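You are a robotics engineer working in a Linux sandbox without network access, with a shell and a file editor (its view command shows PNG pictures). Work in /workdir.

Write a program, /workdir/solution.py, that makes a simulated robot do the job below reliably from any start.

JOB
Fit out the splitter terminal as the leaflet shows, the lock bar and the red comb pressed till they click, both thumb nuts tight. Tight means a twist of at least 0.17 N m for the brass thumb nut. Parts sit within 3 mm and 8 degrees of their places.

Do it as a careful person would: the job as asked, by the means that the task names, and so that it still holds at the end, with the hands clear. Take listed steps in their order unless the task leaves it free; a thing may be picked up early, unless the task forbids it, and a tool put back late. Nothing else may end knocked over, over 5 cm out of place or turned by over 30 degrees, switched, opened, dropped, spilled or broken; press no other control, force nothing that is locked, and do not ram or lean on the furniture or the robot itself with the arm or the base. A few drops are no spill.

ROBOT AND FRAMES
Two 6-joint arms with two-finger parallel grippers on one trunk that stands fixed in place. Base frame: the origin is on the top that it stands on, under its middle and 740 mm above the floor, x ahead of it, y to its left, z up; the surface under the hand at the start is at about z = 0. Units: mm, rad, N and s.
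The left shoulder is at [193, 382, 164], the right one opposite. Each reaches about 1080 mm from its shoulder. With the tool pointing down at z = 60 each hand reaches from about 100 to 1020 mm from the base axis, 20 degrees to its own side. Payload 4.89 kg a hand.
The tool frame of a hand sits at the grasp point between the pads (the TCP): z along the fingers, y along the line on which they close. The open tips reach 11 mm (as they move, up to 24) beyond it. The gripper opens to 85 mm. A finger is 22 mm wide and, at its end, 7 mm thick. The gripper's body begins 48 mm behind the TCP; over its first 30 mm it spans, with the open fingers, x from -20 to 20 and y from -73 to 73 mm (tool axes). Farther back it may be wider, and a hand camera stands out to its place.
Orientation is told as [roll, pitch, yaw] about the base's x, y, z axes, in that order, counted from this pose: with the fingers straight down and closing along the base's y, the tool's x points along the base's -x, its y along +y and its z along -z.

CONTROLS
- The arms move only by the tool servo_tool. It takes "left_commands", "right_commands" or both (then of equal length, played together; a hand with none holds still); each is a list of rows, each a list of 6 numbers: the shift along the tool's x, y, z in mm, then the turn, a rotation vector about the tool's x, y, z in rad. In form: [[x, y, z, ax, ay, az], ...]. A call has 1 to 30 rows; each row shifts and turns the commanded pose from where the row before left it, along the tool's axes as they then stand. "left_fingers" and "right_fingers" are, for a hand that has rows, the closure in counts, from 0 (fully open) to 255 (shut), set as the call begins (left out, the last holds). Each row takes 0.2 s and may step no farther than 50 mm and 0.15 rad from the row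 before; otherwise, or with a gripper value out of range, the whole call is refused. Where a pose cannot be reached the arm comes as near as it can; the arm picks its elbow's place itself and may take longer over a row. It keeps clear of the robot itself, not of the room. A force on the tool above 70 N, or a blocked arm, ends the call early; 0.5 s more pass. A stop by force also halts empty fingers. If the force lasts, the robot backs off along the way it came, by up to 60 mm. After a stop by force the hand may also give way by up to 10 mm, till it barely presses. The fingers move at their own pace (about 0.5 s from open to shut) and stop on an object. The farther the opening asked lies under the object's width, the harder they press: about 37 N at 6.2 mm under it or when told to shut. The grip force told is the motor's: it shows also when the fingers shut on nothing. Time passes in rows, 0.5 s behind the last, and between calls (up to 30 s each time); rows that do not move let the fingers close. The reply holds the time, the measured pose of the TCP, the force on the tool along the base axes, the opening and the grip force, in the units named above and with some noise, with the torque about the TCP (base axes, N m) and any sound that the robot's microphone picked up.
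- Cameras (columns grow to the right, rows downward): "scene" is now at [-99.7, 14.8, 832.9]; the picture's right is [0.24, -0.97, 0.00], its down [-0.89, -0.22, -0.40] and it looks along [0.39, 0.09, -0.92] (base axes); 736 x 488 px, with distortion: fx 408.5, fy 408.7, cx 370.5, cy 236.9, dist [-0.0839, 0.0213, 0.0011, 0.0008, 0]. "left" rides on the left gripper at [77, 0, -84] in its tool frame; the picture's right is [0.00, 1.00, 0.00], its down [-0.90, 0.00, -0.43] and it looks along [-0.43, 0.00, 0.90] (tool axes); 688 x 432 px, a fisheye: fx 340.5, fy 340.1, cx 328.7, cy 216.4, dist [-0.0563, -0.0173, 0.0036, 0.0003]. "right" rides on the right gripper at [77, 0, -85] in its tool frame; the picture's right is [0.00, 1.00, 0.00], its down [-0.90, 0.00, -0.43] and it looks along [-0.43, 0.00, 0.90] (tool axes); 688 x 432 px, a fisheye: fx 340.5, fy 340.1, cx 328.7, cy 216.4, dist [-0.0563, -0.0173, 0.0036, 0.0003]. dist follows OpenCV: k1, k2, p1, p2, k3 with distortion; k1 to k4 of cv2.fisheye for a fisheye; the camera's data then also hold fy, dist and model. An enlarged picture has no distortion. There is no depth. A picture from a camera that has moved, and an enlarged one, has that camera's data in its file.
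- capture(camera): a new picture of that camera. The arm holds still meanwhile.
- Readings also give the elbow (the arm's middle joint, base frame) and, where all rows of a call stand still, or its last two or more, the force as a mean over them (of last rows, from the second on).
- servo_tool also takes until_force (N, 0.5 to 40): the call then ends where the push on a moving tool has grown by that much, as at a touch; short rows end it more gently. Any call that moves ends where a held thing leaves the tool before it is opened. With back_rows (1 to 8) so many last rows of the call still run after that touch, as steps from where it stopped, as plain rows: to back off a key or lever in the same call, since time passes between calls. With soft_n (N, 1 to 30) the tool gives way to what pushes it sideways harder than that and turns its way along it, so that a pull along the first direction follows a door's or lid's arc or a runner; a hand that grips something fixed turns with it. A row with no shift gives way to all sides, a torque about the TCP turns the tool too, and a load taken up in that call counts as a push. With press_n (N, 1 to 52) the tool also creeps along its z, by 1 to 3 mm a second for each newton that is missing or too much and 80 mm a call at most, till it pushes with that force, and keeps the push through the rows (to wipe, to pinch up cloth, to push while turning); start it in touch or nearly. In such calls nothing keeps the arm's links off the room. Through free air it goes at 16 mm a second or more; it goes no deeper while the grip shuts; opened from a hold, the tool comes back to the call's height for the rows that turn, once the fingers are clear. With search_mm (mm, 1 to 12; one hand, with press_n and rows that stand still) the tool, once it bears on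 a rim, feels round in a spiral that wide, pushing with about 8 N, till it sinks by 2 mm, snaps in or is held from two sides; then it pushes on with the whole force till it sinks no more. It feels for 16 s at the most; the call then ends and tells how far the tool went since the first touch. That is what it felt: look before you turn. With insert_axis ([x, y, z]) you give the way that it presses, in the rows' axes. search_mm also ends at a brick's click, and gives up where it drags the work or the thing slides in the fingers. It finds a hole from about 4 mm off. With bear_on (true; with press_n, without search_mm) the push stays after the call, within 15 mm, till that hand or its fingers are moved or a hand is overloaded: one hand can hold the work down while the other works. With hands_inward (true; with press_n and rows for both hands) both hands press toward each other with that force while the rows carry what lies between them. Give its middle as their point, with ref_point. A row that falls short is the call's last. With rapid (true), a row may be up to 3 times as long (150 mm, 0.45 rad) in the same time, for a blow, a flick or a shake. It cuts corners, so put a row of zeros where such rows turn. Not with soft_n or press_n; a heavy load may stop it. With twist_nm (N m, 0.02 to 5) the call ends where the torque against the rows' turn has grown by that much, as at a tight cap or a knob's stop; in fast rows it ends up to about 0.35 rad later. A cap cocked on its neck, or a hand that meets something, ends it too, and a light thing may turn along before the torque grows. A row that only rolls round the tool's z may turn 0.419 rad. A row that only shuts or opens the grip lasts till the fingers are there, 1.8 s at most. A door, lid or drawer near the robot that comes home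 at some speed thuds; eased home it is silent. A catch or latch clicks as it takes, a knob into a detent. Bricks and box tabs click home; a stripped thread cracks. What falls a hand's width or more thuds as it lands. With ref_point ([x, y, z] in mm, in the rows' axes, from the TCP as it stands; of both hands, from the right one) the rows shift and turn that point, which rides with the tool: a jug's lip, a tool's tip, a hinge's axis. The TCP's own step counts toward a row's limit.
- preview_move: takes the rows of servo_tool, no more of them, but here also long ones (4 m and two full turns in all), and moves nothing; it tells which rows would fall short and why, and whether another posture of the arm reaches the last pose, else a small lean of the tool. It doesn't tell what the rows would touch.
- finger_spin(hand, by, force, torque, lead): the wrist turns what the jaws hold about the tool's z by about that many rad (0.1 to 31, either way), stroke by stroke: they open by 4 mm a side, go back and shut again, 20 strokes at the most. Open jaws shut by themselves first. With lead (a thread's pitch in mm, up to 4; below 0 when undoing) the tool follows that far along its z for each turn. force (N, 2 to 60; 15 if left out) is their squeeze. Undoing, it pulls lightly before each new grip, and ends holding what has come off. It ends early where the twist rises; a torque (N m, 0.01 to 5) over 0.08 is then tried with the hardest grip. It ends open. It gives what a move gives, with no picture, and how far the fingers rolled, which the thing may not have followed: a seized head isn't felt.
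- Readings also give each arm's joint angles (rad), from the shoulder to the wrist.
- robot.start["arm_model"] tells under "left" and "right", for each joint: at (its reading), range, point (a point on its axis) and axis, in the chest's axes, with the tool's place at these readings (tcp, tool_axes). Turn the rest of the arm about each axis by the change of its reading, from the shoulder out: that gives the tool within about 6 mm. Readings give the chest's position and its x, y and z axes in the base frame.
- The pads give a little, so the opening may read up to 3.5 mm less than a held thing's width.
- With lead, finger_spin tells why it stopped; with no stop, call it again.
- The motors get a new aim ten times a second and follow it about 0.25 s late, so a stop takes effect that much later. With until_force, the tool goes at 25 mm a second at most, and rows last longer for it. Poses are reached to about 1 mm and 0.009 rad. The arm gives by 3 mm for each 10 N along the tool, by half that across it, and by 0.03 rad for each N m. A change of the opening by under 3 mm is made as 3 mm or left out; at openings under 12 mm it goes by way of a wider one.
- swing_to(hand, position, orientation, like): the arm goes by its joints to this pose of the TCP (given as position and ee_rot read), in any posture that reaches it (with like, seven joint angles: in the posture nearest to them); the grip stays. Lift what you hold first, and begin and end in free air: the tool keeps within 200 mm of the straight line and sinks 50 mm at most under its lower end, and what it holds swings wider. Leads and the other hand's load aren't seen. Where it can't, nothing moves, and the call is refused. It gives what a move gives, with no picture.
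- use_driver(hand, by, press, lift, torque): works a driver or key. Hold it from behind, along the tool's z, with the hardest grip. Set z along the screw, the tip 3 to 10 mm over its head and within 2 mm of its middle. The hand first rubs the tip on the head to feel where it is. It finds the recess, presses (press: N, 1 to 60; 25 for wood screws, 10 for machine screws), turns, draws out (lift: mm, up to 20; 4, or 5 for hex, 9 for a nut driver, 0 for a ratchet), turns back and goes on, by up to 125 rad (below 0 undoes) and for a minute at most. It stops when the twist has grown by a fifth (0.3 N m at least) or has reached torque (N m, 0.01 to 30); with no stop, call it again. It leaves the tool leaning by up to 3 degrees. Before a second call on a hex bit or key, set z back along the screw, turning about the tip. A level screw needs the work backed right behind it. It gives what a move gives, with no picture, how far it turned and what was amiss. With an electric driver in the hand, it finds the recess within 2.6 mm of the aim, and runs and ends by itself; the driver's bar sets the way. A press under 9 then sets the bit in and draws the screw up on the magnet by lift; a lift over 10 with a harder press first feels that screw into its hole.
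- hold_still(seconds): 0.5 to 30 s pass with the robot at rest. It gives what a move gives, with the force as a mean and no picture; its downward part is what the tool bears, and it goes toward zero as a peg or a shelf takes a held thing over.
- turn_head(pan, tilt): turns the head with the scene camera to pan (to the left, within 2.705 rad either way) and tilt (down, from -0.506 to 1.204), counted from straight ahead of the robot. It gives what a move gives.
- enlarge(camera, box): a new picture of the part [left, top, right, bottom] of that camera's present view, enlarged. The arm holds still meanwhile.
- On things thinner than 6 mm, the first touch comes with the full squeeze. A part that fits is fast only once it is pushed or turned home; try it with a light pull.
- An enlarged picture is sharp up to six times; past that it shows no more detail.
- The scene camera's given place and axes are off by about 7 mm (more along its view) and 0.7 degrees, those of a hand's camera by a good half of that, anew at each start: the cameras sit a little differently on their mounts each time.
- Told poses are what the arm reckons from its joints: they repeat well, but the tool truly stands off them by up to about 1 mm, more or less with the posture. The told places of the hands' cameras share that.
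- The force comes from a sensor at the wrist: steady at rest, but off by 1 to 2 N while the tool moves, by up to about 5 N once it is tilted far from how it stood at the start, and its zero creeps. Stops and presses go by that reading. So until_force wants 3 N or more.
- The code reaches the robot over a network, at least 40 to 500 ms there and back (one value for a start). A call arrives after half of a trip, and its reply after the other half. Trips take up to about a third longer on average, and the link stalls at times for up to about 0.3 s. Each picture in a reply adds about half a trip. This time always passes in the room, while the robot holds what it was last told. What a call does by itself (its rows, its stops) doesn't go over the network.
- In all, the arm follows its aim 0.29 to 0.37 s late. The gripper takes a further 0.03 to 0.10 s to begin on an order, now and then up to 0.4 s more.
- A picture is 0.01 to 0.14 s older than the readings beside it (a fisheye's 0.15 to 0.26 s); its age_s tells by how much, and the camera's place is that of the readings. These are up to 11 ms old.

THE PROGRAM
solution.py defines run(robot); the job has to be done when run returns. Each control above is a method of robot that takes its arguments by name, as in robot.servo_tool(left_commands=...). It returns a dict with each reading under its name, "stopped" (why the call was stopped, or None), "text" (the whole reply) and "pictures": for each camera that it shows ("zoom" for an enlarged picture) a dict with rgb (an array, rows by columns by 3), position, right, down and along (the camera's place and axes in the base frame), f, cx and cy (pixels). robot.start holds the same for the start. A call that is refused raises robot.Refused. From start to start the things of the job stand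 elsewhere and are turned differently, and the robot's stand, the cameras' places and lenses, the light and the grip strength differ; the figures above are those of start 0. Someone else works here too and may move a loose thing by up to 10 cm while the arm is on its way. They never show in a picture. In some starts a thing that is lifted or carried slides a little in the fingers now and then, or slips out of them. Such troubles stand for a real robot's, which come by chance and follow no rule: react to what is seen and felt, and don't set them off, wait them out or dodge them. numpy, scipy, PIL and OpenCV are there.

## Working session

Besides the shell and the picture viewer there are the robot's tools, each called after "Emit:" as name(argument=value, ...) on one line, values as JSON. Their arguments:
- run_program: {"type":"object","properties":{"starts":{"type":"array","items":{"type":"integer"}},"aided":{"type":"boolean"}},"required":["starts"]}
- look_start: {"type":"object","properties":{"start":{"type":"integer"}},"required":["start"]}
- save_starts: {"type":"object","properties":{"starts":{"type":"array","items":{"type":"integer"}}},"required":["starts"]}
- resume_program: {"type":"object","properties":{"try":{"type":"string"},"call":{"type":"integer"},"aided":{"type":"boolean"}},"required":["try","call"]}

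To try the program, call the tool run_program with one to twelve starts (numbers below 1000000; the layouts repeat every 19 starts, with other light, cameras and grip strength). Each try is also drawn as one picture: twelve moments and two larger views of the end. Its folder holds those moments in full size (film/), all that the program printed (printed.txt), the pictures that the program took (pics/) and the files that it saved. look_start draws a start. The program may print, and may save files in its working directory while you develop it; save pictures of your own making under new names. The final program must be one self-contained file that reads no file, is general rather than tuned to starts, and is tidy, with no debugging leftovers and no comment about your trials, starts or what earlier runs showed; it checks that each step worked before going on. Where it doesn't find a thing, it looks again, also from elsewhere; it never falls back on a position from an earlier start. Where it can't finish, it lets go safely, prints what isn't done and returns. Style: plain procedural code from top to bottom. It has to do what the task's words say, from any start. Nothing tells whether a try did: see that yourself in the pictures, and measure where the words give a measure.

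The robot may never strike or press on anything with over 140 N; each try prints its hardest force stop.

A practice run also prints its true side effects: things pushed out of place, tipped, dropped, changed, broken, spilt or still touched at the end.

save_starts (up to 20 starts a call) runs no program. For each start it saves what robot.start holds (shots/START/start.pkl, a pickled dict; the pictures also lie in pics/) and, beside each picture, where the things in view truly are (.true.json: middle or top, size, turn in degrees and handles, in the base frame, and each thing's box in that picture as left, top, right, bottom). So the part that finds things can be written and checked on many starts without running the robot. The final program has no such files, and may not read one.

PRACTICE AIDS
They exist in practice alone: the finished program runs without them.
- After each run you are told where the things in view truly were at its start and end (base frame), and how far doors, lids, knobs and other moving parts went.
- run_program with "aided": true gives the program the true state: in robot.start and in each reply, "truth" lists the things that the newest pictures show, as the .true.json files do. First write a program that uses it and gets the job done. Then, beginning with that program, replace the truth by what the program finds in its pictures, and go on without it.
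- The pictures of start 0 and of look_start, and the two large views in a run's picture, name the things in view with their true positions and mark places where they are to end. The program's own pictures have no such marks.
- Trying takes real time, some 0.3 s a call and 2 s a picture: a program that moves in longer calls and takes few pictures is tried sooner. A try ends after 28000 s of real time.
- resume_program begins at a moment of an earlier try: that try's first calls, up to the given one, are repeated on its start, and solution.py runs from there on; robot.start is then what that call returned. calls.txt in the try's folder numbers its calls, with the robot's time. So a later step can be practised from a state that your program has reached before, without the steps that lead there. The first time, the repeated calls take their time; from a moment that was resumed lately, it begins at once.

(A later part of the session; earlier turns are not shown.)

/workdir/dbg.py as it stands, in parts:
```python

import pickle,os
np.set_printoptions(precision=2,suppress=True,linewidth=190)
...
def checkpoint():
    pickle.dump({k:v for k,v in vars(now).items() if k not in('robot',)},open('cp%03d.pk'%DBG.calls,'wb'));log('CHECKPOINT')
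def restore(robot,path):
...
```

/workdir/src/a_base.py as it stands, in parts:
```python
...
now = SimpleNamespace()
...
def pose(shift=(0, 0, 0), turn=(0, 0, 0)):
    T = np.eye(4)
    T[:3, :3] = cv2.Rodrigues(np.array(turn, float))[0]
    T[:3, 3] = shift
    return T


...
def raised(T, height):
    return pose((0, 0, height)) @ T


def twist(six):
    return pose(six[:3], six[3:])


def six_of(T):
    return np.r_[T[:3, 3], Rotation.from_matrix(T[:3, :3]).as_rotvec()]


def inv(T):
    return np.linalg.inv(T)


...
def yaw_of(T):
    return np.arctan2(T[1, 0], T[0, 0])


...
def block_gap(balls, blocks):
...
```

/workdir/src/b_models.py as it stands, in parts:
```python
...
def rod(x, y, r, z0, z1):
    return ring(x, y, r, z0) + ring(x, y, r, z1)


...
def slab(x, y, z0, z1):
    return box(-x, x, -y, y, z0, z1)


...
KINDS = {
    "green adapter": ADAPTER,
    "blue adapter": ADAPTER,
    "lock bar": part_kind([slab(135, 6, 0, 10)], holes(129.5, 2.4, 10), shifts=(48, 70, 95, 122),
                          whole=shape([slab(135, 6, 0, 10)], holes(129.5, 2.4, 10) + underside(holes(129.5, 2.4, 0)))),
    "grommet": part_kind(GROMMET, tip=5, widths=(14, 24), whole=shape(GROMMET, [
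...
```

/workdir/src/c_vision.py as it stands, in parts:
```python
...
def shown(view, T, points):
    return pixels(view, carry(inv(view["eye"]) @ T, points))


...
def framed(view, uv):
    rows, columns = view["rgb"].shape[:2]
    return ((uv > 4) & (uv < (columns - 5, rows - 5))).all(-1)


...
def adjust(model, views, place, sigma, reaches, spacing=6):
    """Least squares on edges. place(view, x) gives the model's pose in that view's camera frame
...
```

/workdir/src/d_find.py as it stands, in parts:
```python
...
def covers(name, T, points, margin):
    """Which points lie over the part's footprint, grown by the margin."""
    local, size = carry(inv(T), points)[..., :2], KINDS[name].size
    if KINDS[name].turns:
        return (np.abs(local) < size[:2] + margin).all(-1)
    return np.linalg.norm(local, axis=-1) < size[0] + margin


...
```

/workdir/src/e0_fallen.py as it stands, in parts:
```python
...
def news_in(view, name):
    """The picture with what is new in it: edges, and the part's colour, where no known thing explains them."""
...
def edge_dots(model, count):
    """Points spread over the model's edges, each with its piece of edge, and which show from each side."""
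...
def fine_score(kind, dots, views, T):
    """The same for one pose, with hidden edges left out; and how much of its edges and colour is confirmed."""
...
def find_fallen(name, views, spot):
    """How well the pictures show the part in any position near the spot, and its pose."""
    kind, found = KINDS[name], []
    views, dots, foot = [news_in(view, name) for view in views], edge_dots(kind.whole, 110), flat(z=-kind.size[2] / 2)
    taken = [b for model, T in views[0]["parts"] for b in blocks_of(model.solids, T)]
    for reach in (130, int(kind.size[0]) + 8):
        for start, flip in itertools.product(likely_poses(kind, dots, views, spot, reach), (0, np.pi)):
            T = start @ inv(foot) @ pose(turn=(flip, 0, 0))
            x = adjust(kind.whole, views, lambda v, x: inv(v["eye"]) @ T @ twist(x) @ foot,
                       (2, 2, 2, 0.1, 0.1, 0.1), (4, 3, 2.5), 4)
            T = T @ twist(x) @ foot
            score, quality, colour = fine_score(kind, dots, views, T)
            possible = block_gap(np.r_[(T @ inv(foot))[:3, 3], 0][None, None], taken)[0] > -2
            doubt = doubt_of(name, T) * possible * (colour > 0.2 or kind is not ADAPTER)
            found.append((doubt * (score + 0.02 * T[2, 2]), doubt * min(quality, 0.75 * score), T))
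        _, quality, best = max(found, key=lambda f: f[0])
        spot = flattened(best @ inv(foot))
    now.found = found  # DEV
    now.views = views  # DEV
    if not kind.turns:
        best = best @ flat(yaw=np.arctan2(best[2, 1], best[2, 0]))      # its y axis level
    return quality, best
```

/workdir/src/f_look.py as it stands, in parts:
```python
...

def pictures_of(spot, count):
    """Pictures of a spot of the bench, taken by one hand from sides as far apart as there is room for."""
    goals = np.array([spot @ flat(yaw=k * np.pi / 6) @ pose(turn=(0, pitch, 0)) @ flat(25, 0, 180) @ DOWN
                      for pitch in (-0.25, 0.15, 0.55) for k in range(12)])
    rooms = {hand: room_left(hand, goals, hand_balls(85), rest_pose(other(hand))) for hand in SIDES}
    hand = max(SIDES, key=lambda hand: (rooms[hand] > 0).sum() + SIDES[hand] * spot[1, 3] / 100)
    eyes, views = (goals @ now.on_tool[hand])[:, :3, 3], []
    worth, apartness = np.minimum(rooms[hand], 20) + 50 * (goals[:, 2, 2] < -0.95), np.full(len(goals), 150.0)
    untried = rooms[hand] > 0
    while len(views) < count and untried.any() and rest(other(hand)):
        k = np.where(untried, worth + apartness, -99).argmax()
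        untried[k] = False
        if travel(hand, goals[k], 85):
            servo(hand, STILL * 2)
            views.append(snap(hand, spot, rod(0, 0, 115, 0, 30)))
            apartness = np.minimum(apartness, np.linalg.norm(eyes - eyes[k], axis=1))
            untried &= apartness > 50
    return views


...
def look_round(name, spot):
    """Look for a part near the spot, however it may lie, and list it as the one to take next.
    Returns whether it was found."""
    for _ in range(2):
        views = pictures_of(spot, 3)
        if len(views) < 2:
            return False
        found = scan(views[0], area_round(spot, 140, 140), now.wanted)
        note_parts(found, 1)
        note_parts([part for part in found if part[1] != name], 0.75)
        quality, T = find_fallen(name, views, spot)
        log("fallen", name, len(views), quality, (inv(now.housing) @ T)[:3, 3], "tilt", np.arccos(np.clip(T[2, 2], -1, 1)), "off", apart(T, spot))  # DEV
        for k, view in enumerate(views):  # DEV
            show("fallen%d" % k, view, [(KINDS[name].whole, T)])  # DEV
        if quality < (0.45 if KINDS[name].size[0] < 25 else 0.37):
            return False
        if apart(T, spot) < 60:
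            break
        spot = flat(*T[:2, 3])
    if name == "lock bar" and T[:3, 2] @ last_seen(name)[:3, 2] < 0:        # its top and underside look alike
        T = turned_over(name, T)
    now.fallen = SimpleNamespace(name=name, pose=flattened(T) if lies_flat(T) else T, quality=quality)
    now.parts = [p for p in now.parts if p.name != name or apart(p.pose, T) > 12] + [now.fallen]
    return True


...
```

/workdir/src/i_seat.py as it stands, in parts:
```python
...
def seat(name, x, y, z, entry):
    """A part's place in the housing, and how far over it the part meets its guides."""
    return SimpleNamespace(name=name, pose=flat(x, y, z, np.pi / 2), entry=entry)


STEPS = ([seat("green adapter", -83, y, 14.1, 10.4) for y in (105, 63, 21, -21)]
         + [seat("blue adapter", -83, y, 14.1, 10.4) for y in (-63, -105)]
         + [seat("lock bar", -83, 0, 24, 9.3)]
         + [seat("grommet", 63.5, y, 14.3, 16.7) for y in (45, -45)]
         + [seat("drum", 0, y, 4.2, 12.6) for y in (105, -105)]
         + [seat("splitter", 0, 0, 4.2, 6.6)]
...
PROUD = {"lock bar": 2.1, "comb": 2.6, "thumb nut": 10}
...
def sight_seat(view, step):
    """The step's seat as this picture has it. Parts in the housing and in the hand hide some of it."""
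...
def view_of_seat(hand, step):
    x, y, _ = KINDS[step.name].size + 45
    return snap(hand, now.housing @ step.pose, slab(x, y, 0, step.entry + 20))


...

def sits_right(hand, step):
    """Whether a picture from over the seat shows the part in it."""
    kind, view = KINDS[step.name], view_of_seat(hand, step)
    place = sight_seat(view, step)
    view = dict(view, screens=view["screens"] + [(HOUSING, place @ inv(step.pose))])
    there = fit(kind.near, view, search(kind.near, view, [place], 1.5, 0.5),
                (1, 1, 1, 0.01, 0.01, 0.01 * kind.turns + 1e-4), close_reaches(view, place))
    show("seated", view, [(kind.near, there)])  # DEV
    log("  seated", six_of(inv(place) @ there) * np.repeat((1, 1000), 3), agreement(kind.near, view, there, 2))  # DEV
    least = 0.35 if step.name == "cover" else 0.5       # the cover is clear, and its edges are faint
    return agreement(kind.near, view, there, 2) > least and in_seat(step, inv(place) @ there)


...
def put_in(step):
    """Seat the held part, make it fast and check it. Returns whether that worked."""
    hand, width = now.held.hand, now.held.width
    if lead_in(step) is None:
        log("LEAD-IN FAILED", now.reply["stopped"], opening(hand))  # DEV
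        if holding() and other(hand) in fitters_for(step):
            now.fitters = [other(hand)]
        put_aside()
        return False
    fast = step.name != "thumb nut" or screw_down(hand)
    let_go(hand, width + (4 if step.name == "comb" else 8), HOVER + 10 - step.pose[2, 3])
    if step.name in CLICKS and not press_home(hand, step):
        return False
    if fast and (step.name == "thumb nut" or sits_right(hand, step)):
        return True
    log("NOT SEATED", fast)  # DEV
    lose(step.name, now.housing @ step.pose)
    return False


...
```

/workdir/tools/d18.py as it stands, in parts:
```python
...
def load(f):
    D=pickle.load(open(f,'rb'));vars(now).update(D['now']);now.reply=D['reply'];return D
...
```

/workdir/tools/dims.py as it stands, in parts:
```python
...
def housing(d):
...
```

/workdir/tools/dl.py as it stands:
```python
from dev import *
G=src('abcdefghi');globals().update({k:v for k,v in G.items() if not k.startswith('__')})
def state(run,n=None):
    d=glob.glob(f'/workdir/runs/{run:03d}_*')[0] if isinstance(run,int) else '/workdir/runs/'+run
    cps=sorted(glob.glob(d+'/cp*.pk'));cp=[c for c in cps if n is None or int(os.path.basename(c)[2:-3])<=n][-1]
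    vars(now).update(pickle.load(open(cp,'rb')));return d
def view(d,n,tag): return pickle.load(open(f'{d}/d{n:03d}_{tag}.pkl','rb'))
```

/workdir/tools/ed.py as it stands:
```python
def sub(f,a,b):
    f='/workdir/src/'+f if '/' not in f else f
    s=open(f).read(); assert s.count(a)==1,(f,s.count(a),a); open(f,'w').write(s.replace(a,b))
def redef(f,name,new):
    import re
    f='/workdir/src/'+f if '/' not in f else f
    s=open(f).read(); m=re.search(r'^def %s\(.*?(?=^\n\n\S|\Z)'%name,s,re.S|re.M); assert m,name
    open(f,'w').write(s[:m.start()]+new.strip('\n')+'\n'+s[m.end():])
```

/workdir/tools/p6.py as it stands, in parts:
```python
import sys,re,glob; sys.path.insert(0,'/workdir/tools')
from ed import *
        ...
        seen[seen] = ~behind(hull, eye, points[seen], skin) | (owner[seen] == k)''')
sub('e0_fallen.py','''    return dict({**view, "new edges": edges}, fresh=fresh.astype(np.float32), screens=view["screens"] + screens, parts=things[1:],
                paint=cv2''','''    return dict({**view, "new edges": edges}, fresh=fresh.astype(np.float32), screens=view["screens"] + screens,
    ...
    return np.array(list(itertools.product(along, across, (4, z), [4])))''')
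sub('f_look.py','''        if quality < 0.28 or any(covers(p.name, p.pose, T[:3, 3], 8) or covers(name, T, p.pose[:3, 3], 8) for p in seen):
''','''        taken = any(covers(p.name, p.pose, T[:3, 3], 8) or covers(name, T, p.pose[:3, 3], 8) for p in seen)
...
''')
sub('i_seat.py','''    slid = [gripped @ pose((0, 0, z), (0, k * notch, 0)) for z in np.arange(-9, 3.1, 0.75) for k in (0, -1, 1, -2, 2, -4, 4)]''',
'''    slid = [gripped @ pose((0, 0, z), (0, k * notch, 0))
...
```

View /workdir/v/a.png

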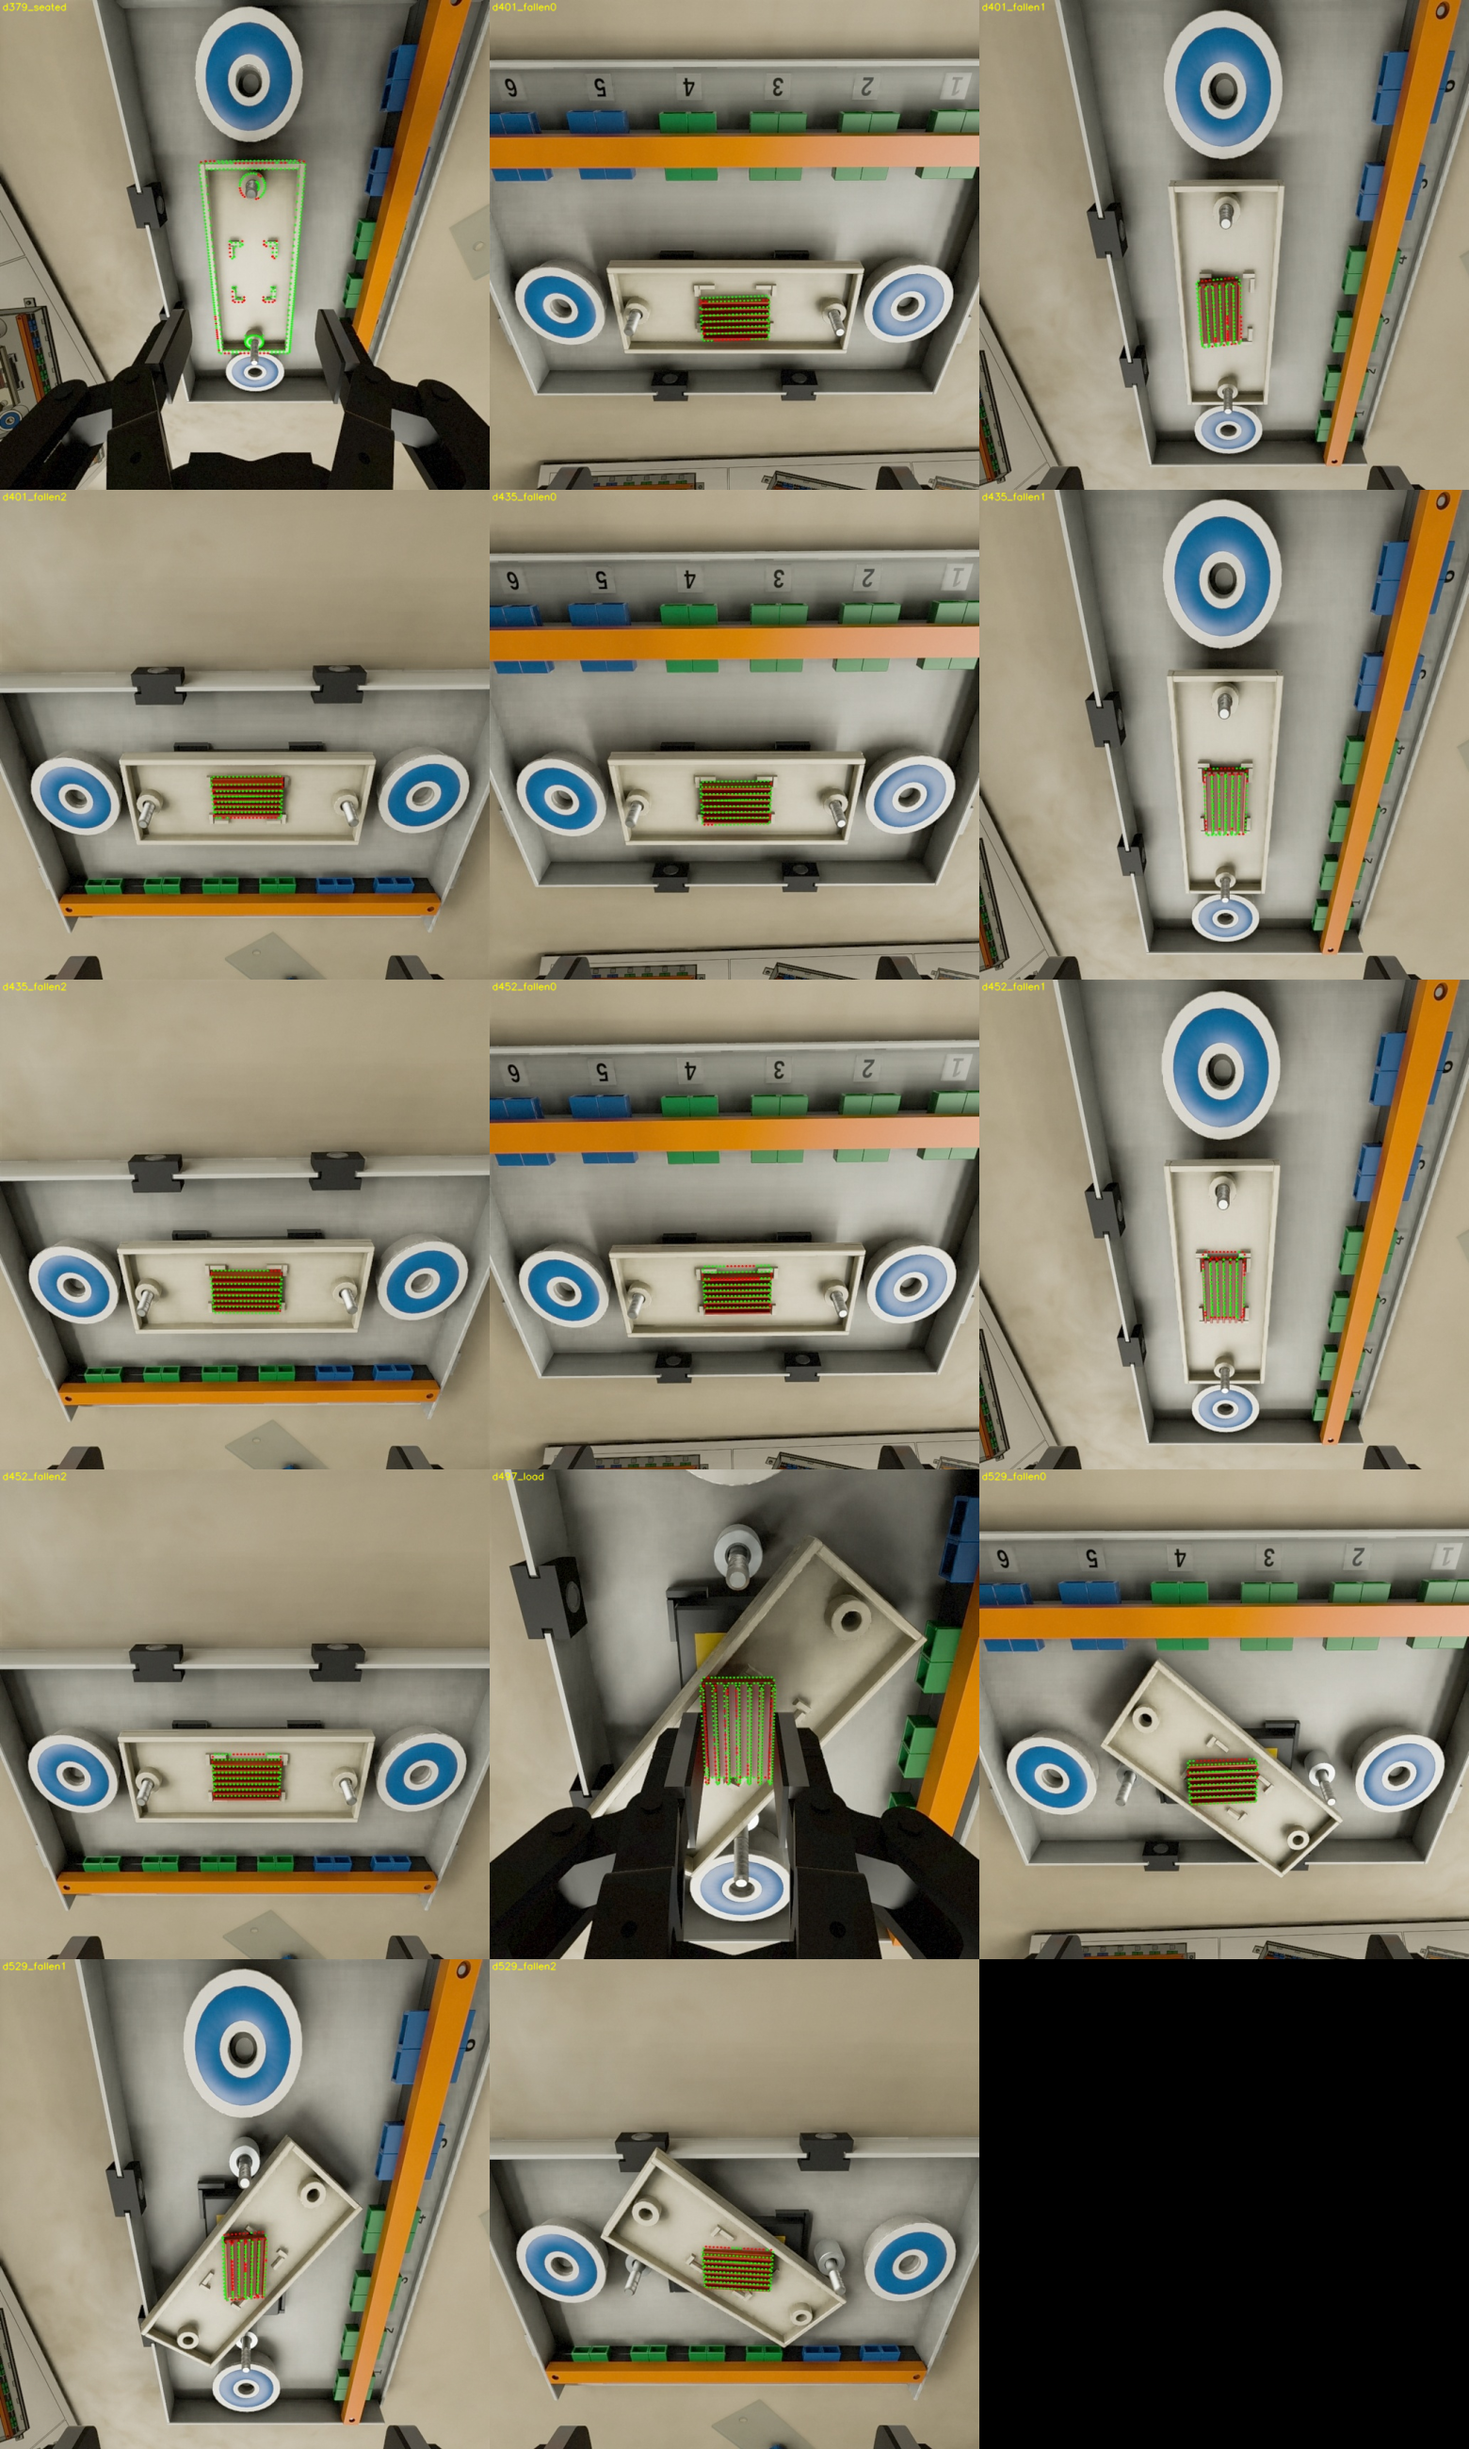

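View /workdir/v/b.png

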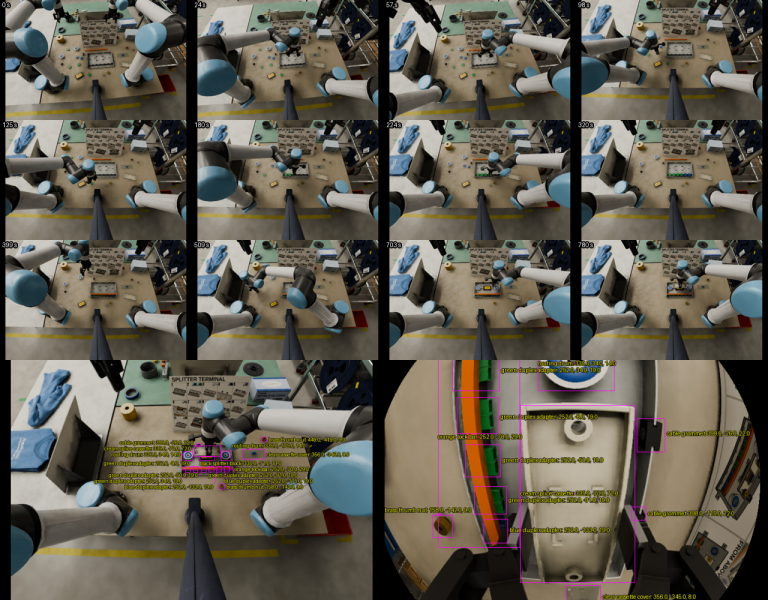

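```bash
cd /workdir; ls runs/039_start48/*.pkl | xargs -n1 basename | tr '\n' ' ' | cut -c1-1500; echo; ls runs/039_start48/*.pk | tail -2; ls -la runs/039_start49/d0[45]*pkl; cat tools/dev.py; cat tools/d23.py; du -sh --exclude='*.pkl' runs; find runs -name '*fallen*.pkl' | wc -l
```

```text
d038_tile0.pkl d038_tile1.pkl d038_tile2.pkl d038_tile3.pkl d038_tile4.pkl d038_tile5.pkl d041_look.pkl d046_grip.pkl d050_load.pkl d055_seated.pkl d058_look.pkl d063_grip.pkl d067_load.pkl d072_seated.pkl d075_look.pkl d080_grip.pkl d084_load.pkl d089_seated.pkl d092_look.pkl d097_grip.pkl d1006_look.pkl d1011_grip.pkl d1015_load.pkl d101_load.pkl d1046_fallen0.pkl d1046_fallen1.pkl d1046_fallen2.pkl d1065_fallen0.pkl d1065_fallen1.pkl d1065_fallen2.pkl d106_seated.pkl d1072_tile0.pkl d1072_tile1.pkl d1072_tile2.pkl d1072_tile3.pkl d1072_tile4.pkl d1072_tile5.pkl d1081_fallen0.pkl d1081_fallen1.pkl d1081_fallen2.pkl d1090_fallen0.pkl d1090_fallen1.pkl d1090_fallen2.pkl d1099_fallen0.pkl d1099_fallen1.pkl d1099_fallen2.pkl d109_look.pkl d1112_fallen0.pkl d1112_fallen1.pkl d1112_fallen2.pkl d1122_fallen0.pkl d1122_fallen1.pkl d1122_fallen2.pkl d1142_fallen0.pkl d1142_fallen1.pkl d1142_fallen2.pkl d114_grip.pkl d1163_fallen0.pkl d1163_fallen1.pkl d1163_fallen2.pkl d1177_look.pkl d1182_grip.pkl d1186_load.pkl d118_load.pkl d1215_fallen0.pkl d1215_fallen1.pkl d1215_fallen2.pkl d1222_tile0.pkl d1222_tile1.pkl d1222_tile2.pkl d1222_tile3.pkl d1222_tile4.pkl d1222_tile5.pkl d122_load.pkl d1231_fallen0.pkl d1231_fallen1.pkl d1231_fallen2.pkl d1240_fallen0.pkl d1240_fallen1.pkl d1240_fallen2.pkl d1249_fallen0.pkl d1249_fallen1.pkl d1249_fallen2.pkl d1258_fallen0.pkl d1258_fallen1.pkl d1258_fallen2.pkl d1267_fallen0.pkl d1267_fallen1.pkl d1267_fallen2.pkl d127_seated.pkl d1280_fallen0.

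runs/039_start48/cp358.pk
runs/039_start48/cp379.pk
-rw-r--r-- 1 agent agent 1437608 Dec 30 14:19 runs/039_start49/d041_look.pkl
-rw-r--r-- 1 agent agent 1437447 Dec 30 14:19 runs/039_start49/d046_grip.pkl
-rw-r--r-- 1 agent agent 1437447 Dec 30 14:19 runs/039_start49/d051_load.pkl
-rw-r--r-- 1 agent agent 1676638 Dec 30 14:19 runs/039_start49/d056_seated.pkl
-rw-r--r-- 1 agent agent 1437768 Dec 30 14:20 runs/039_start49/d059_look.pkl
import sys,glob,pickle,json,time,os
def src(*names):
    g={}
    for f in sorted(glob.glob('/workdir/src/*.py')):
        if not names or os.path.basename(f)[0] in names[0]: exec(compile(open(f).read(),f,'exec'),g)
    return g
import numpy as np,cv2
np.set_printoptions(precision=2,suppress=True,linewidth=170)
def loadpic(f):
    f=f.replace('.png','').replace('.json','')
    p=json.load(open(f+'.json')); p['rgb']=cv2.imread(f+'.png')[...,::-1].copy(); return p
def canvas(view,g=.6,sc=1):
    im=(255*(view['rgb'][...,::-1]/255.)**g).astype(np.uint8); return cv2.resize(im,None,fx=sc,fy=sc,interpolation=cv2.INTER_CUBIC)
def paint(G,im,model,view,T,sc=1,within=1.2):
    o=G['edge_matches'](model,view,T,2.5*within,4)
    if not o: return im
    for (u,v),d,w in zip(o.uv-o.off[:,None]*o.normal,o.off,o.weight): cv2.circle(im,(int(((u+.5)*sc-.5)*16),int(((v+.5)*sc-.5)*16)),12,(0,255,0) if abs(d)<within and w>.1 else (0,0,255),-1,cv2.LINE_AA,4)
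    return im
def sheet(ims,cols,name,size=None):
    if size: ims=[cv2.resize(i,(size,int(size*i.shape[0]/i.shape[1])),interpolation=cv2.INTER_AREA) for i in ims]
    h=max(i.shape[0] for i in ims);w=max(i.shape[1] for i in ims);M=np.zeros((h*((len(ims)+cols-1)//cols),w*cols,3),np.uint8)
    for k,i in enumerate(ims): M[h*(k//cols):h*(k//cols)+i.shape[0],w*(k%cols):w*(k%cols)+i.shape[1]]=i
    cv2.imwrite(name,M)
def label(im,t,at=(3,14),c=(0,255,255)): cv2.putText(im,str(t),(int(at[0]),int(at[1])),0,.45,c,1,cv2.LINE_AA); return im
from dl import *
def prep():
    now.pan=0;now.slack=0;now.failed=[];now.ghosts=[];now.spoilt=[];now.fitters=list(SIDES)
def tell(p):
    t0=time.time();o=choose_grip([p]);t1=time.time()
    if not o: return 'NONE %.0fs'%(t1-t0)
    g=o.grip;now.slack,now.pan=o.slack,o.pan;T=p.pose@g.tool
    s='%s w%.0f o%.0f plain %d cost %.0f lean %.2f pan %.1f slack %d'%(g.hand,g.width,g.open,g.plain,o.cost,np.arccos(-T[2,2]),o.pan,o.slack)
    if not g.plain:
        pl=next_place(p,g)
        s+=' NO PLACE' if pl is None else ' -> %s tilt %.2f'%(pl[:3,3].round(),np.arccos(np.clip(pl[2,2],-1,1)))
    now.slack=now.pan=0
    return s+' %.0f+%.0fs'%(t1-t0,time.time()-t1)
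if __name__=='__main__':
  for run,name,at in [('027_start37','lock bar',None),('027_start34','comb',None),('027_start35','grommet',(75,24,125)),('027_start36','spacer',(170,-402,0))]:
    d=state(run);prep();ps=[p for p in now.parts if p.name==name]
    if at: ps=[SimpleNamespace(name=name,pose=flat(at[0],at[1],0,np.radians(at[2])),quality=1)];now.parts=[p for p in now.parts if p.name!=name]
    for p in ps: print(run,p.name,p.pose[:2,3],round(yaw_of(p.pose),2),tell(p))
  for pan in (0,1.3,-1.3):
    now.pan=pan;print([room_left(h,rest_pose(h),hand_balls(85),rest_pose(other(h))) for h in SIDES])
47G	runs
1053
```

```bash
cd /workdir; du -sh runs/039_start49/* | sort -h | tail -8; ls -laS runs/039_start49 | head -8; ls -la runs/039_start49/*.pk | awk '{print $5,$9}'; ls -la runs/039_start53/*.pk | awk '{print $5,$9}' | tail -8; cat tools/dl.py
```

```text
139M	runs/039_start49/cp257.pk
139M	runs/039_start49/cp275.pk
139M	runs/039_start49/cp292.pk
139M	runs/039_start49/cp310.pk
139M	runs/039_start49/cp328.pk
139M	runs/039_start49/cp346.pk
139M	runs/039_start49/cp372.pk
139M	runs/039_start49/cp402.pk
total 2285204
-rw-r--r--  1 agent agent 145262177 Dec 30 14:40 cp402.pk
-rw-r--r--  1 agent agent 145261663 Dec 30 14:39 cp372.pk
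-rw-r--r--  1 agent agent 145261366 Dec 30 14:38 cp346.pk
-rw-r--r--  1 agent agent 145261234 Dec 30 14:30 cp328.pk
-rw-r--r--  1 agent agent 145261152 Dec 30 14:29 cp310.pk
-rw-r--r--  1 agent agent 145260970 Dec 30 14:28 cp292.pk
-rw-r--r--  1 agent agent 145260674 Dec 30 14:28 cp275.pk
3953993 runs/039_start49/cp038.pk
4308085 runs/039_start49/cp056.pk
4308388 runs/039_start49/cp077.pk
4308741 runs/039_start49/cp095.pk
4308994 runs/039_start49/cp113.pk
145256277 runs/039_start49/cp159.pk
145256123 runs/039_start49/cp177.pk
145256302 runs/039_start49/cp201.pk
145259593 runs/039_start49/cp223.pk
145259990 runs/039_start49/cp240.pk
145260592 runs/039_start49/cp257.pk
145260674 runs/039_start49/cp275.pk
145260970 runs/039_start49/cp292.pk
145261152 runs/039_start49/cp310.pk
145261234 runs/039_start49/cp328.pk
145261366 runs/039_start49/cp346.pk
145261663 runs/039_start49/cp372.pk
145262177 runs/039_start49/cp402.pk
143842689 runs/039_start49/cp423.pk
143846625 runs/039_start49/cp456.pk
4309298 runs/039_start53/cp174.pk
145265414 runs/039_start53/cp224.pk
145265244 runs/039_start53/cp243.pk
145265557 runs/039_start53/cp261.pk
145265975 runs/039_start53/cp278.pk
145266066 runs/039_start53/cp295.pk
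145266148 runs/039_start53/cp313.pk
145266446 runs/039_start53/cp330.pk
from dev import *
G=src('abcdefghi');globals().update({k:v for k,v in G.items() if not k.startswith('__')})
def state(run,n=None):
    d=glob.glob(f'/workdir/runs/{run:03d}_*')[0] if isinstance(run,int) else '/workdir/runs/'+run
    cps=sorted(glob.glob(d+'/cp*.pk'));cp=[c for c in cps if n is None or int(os.path.basename(c)[2:-3])<=n][-1]
    vars(now).update(pickle.load(open(cp,'rb')));return d
def view(d,n,tag): return pickle.load(open(f'{d}/d{n:03d}_{tag}.pkl','rb'))
```

```bash
cd /workdir; python - <<'EOF'
import glob,pickle,os
for f in glob.glob('/workdir/runs/*/cp*.pk'):
    if os.path.getsize(f)>20e6:
        try:
            d=pickle.load(open(f,'rb'));d.pop('views',None);d.pop('found',None);pickle.dump(d,open(f,'wb'))
        except Exception as e: print(f,e)
EOF
sed -i "s/if k not in('robot',)}/if k not in('robot','views','found')}/; s/log('CHECKPOINT')/log('CHECKPOINT',resource.getrusage(0).ru_maxrss\/\/1024)/; s/^import pickle,os/import pickle,os,resource/" dbg.py; df -h /workdir | tail -1
cat > tools/d33.py <<'EOF'
from dl import *
d=state('039_start48',379);G['log']=lambda *a:0
step=STEPS[len(now.done)];S=now.housing@step.pose;now.parts=[p for p in now.parts if p.name!='comb']
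kind=KINDS['comb'];dots=edge_dots(kind.whole,110)
for n in (401,435,452):
    raw=[view(d,n,'fallen%d'%k) for k in range(3)];views=[news_in(v,'comb') for v in raw]
    print(n,'was',six_of(inv(S)@raw[0]['items'][0])[:3],fine_score(kind,dots,views,raw[0]['items'][0]))
    for z in (0,2):
        T=raised(S,z);x=adjust(kind.whole,views,lambda v,x:inv(v['eye'])@T@twist(x),(2,2,2,.1,.1,.1),(4,3,2.5),4);T=T@twist(x)
        print('   seat',six_of(inv(S)@T),fine_score(kind,dots,views,T))
EOF
cd tools; OMP_NUM_THREADS=1 python d33.py
```

```text
/dev/vda        252G   17G   65G  21% /
401 was [ 0.24 -4.56  3.5 ] (np.float64(3.8429847961532686), np.float64(0.866948185071858), np.float32(0.8532193))
   seat [ 0.26 -1.28  1.4  -0.14  0.   -0.  ] (np.float64(3.549110418842383), np.float64(0.8591393897227272), np.float32(0.7722695))
   seat [ 0.29 -1.28  1.42 -0.14  0.01 -0.  ] (np.float64(3.564891859149279), np.float64(0.8623158034847923), np.float32(0.77250266))
435 was [0.   0.31 3.62] (np.float64(3.699508756523505), np.float64(0.8808807323547421), np.float32(0.8337143))
   seat [ 0.88 -0.07  1.22  0.04 -0.06  0.02] (np.float64(3.1554725806078894), np.float64(0.7505484525269093), np.float32(0.8255186))
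   seat [ 0.23  0.28  2.1   0.02 -0.   -0.01] (np.float64(3.4475530073791028), np.float64(0.8162355241401916), np.float32(0.8335908))
452 was [-0.01  0.22 -5.15] (np.float64(3.970800431260845), np.float64(0.9303813548122967), np.float32(0.8676569))
   seat [-0.29 -0.66  0.42  0.   -0.    0.  ] (np.float64(3.544906868820896), np.float64(0.8298528846301245), np.float32(0.8417689))
   seat [-0.03 -0.02  1.76 -0.02 -0.    0.  ] (np.float64(3.7480682013304967), np.float64(0.8767455315903745), np.float32(0.8433946))
```

```bash
cd /workdir; cat > tools/p7.py <<'EOF'
import sys; sys.path.insert(0,'/workdir/tools')
from ed import *
sub('e0_fallen.py','''            possible = block_gap(np.r_[(T @ inv(foot))[:3, 3], 0][None, None], taken)[0] > -2
''','''            core = np.r_[(T @ inv(foot))[:3, 3], min(kind.size * (1, 1, 0.5))]
            possible = block_gap(core[None, None], taken)[0] > -3
''')
sub('e0_fallen.py','''    now.found = found  # DEV
    now.views = views  # DEV
''','')
sub('f_look.py','def pictures_of(spot, count):','def pictures_of(spot, count, radius=115):')
sub('f_look.py','rod(0, 0, 115, 0, 30)','rod(0, 0, radius, 0, 30)')
redef('i_seat.py','in_seat','''
def in_seat(step, off, play=2.5):
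    """Whether a part that is so far off its seat (a pose in the seat's frame) counts as sitting in it.
    play is what it may be off in height."""
    turn = abs(np.sin(yaw_of(off))) * KINDS[step.name].turns
    return np.linalg.norm(off[:3, 3] / (2.5, 2.5, play)) < 1 and off[2, 2] > np.cos(0.08) and turn < 0.08
''')
sub('i_seat.py','''def sits_right(hand, step):
    """Whether a picture from over the seat shows the part in it."""
    kind, view = KINDS[step.name], view_of_seat(hand, step)
    place = sight_seat(view, step)
''','''def sits_right(view, step):
    """Whether the picture shows the step's part in its seat."""
    kind, place = KINDS[step.name], sight_seat(view, step)
''')
sub('i_seat.py','sits_right(hand, step)):','sits_right(view_of_seat(hand, step), step)):')
EOF
python tools/p7.py; cat > tools/d34.py <<'EOF'
from dl import *
import re,collections
rec=[]
G['log']=lambda *a: rec.append(a) if a[0]=='  seated' else 0;G['show']=lambda *a:0
res=collections.defaultdict(list)
for f in sorted(glob.glob('/workdir/runs/03[6-9]*/d*_fallen0.pkl')):
    d=os.path.dirname(f);n=int(os.path.basename(f).split('_')[0][1:])
    if 'start48' in d and n>600: continue
    try: state(os.path.basename(d),n)
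    except Exception: continue
    now.held=None
    vs=[pickle.load(open(g,'rb')) for g in sorted(glob.glob(f.replace('fallen0','fallen?')))]
    out=[]
    for k,step in enumerate(STEPS):
        if step.name in PROUD or step.name=='cover': continue
        if any(l.pose[2,3]>step.pose[2,3] and KINDS[l.name].size[0]>=KINDS[step.name].size[0] and covers(l.name,l.pose,step.pose[:3,3],0) for l in now.done): continue
        x,y,_=KINDS[step.name].size
        if not all(framed(v,shown(v,now.housing@step.pose,slab(x,y,0,5))).all() for v in vs) or k==len(now.done): continue
        del rec[:];ok=[sits_right(v,step) for v in vs]
        q=max([r[2] for r,o in zip(rec,ok) if o],default=0);res[step.name,k<len(now.done)].append(q)
        if bool(q)!=(k<len(now.done)): print(os.path.basename(d),n,k,step.name,len(now.done),[round(r[2],2) for r in rec],ok,flush=True)
for k,v in sorted(res.items()): print(k,len(v),np.sort(v)[[0,len(v)//4,len(v)//2,-1]])
EOF
cd tools; time OMP_NUM_THREADS=1 python d34.py
```

```text
039_start48 529 14 cassette 15 [np.float64(0.22), np.float64(0.22), np.float64(0.23)] [np.False_, np.False_, np.False_]
039_start48 588 14 cassette 15 [np.float64(0.21), np.float64(0.21), np.float64(0.22)] [np.False_, np.False_, np.False_]
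039_start56 213 7 grommet 6 [np.float64(0.56), np.float64(0.46), np.float64(0.37)] [np.True_, np.False_, np.False_]
039_start56 213 8 grommet 6 [np.float64(0.44), np.float64(0.53), np.float64(0.16)] [np.False_, np.True_, np.False_]
('blue adapter', True) 1 [0.97 0.97 0.97 0.97]
('cassette', False) 2 [0 0 0 0]
('cassette', True) 5 [0.   0.   0.91 0.92]
('drum', False) 3 [0 0 0 0]
('drum', True) 17 [0.94 0.95 0.98 1.  ]
('green adapter', False) 1 [0 0 0 0]
('green adapter', True) 10 [0.88 0.92 0.94 1.  ]
('grommet', False) 7 [0.   0.   0.   0.56]
('grommet', True) 16 [0.57 0.83 0.85 0.87]
('spacer', False) 4 [0 0 0 0]
('splitter', False) 1 [0 0 0 0]
('splitter', True) 1 [0.88 0.88 0.88 0.88]
real	0m45.641s
user	0m43.830s
sys	0m2.090s
```

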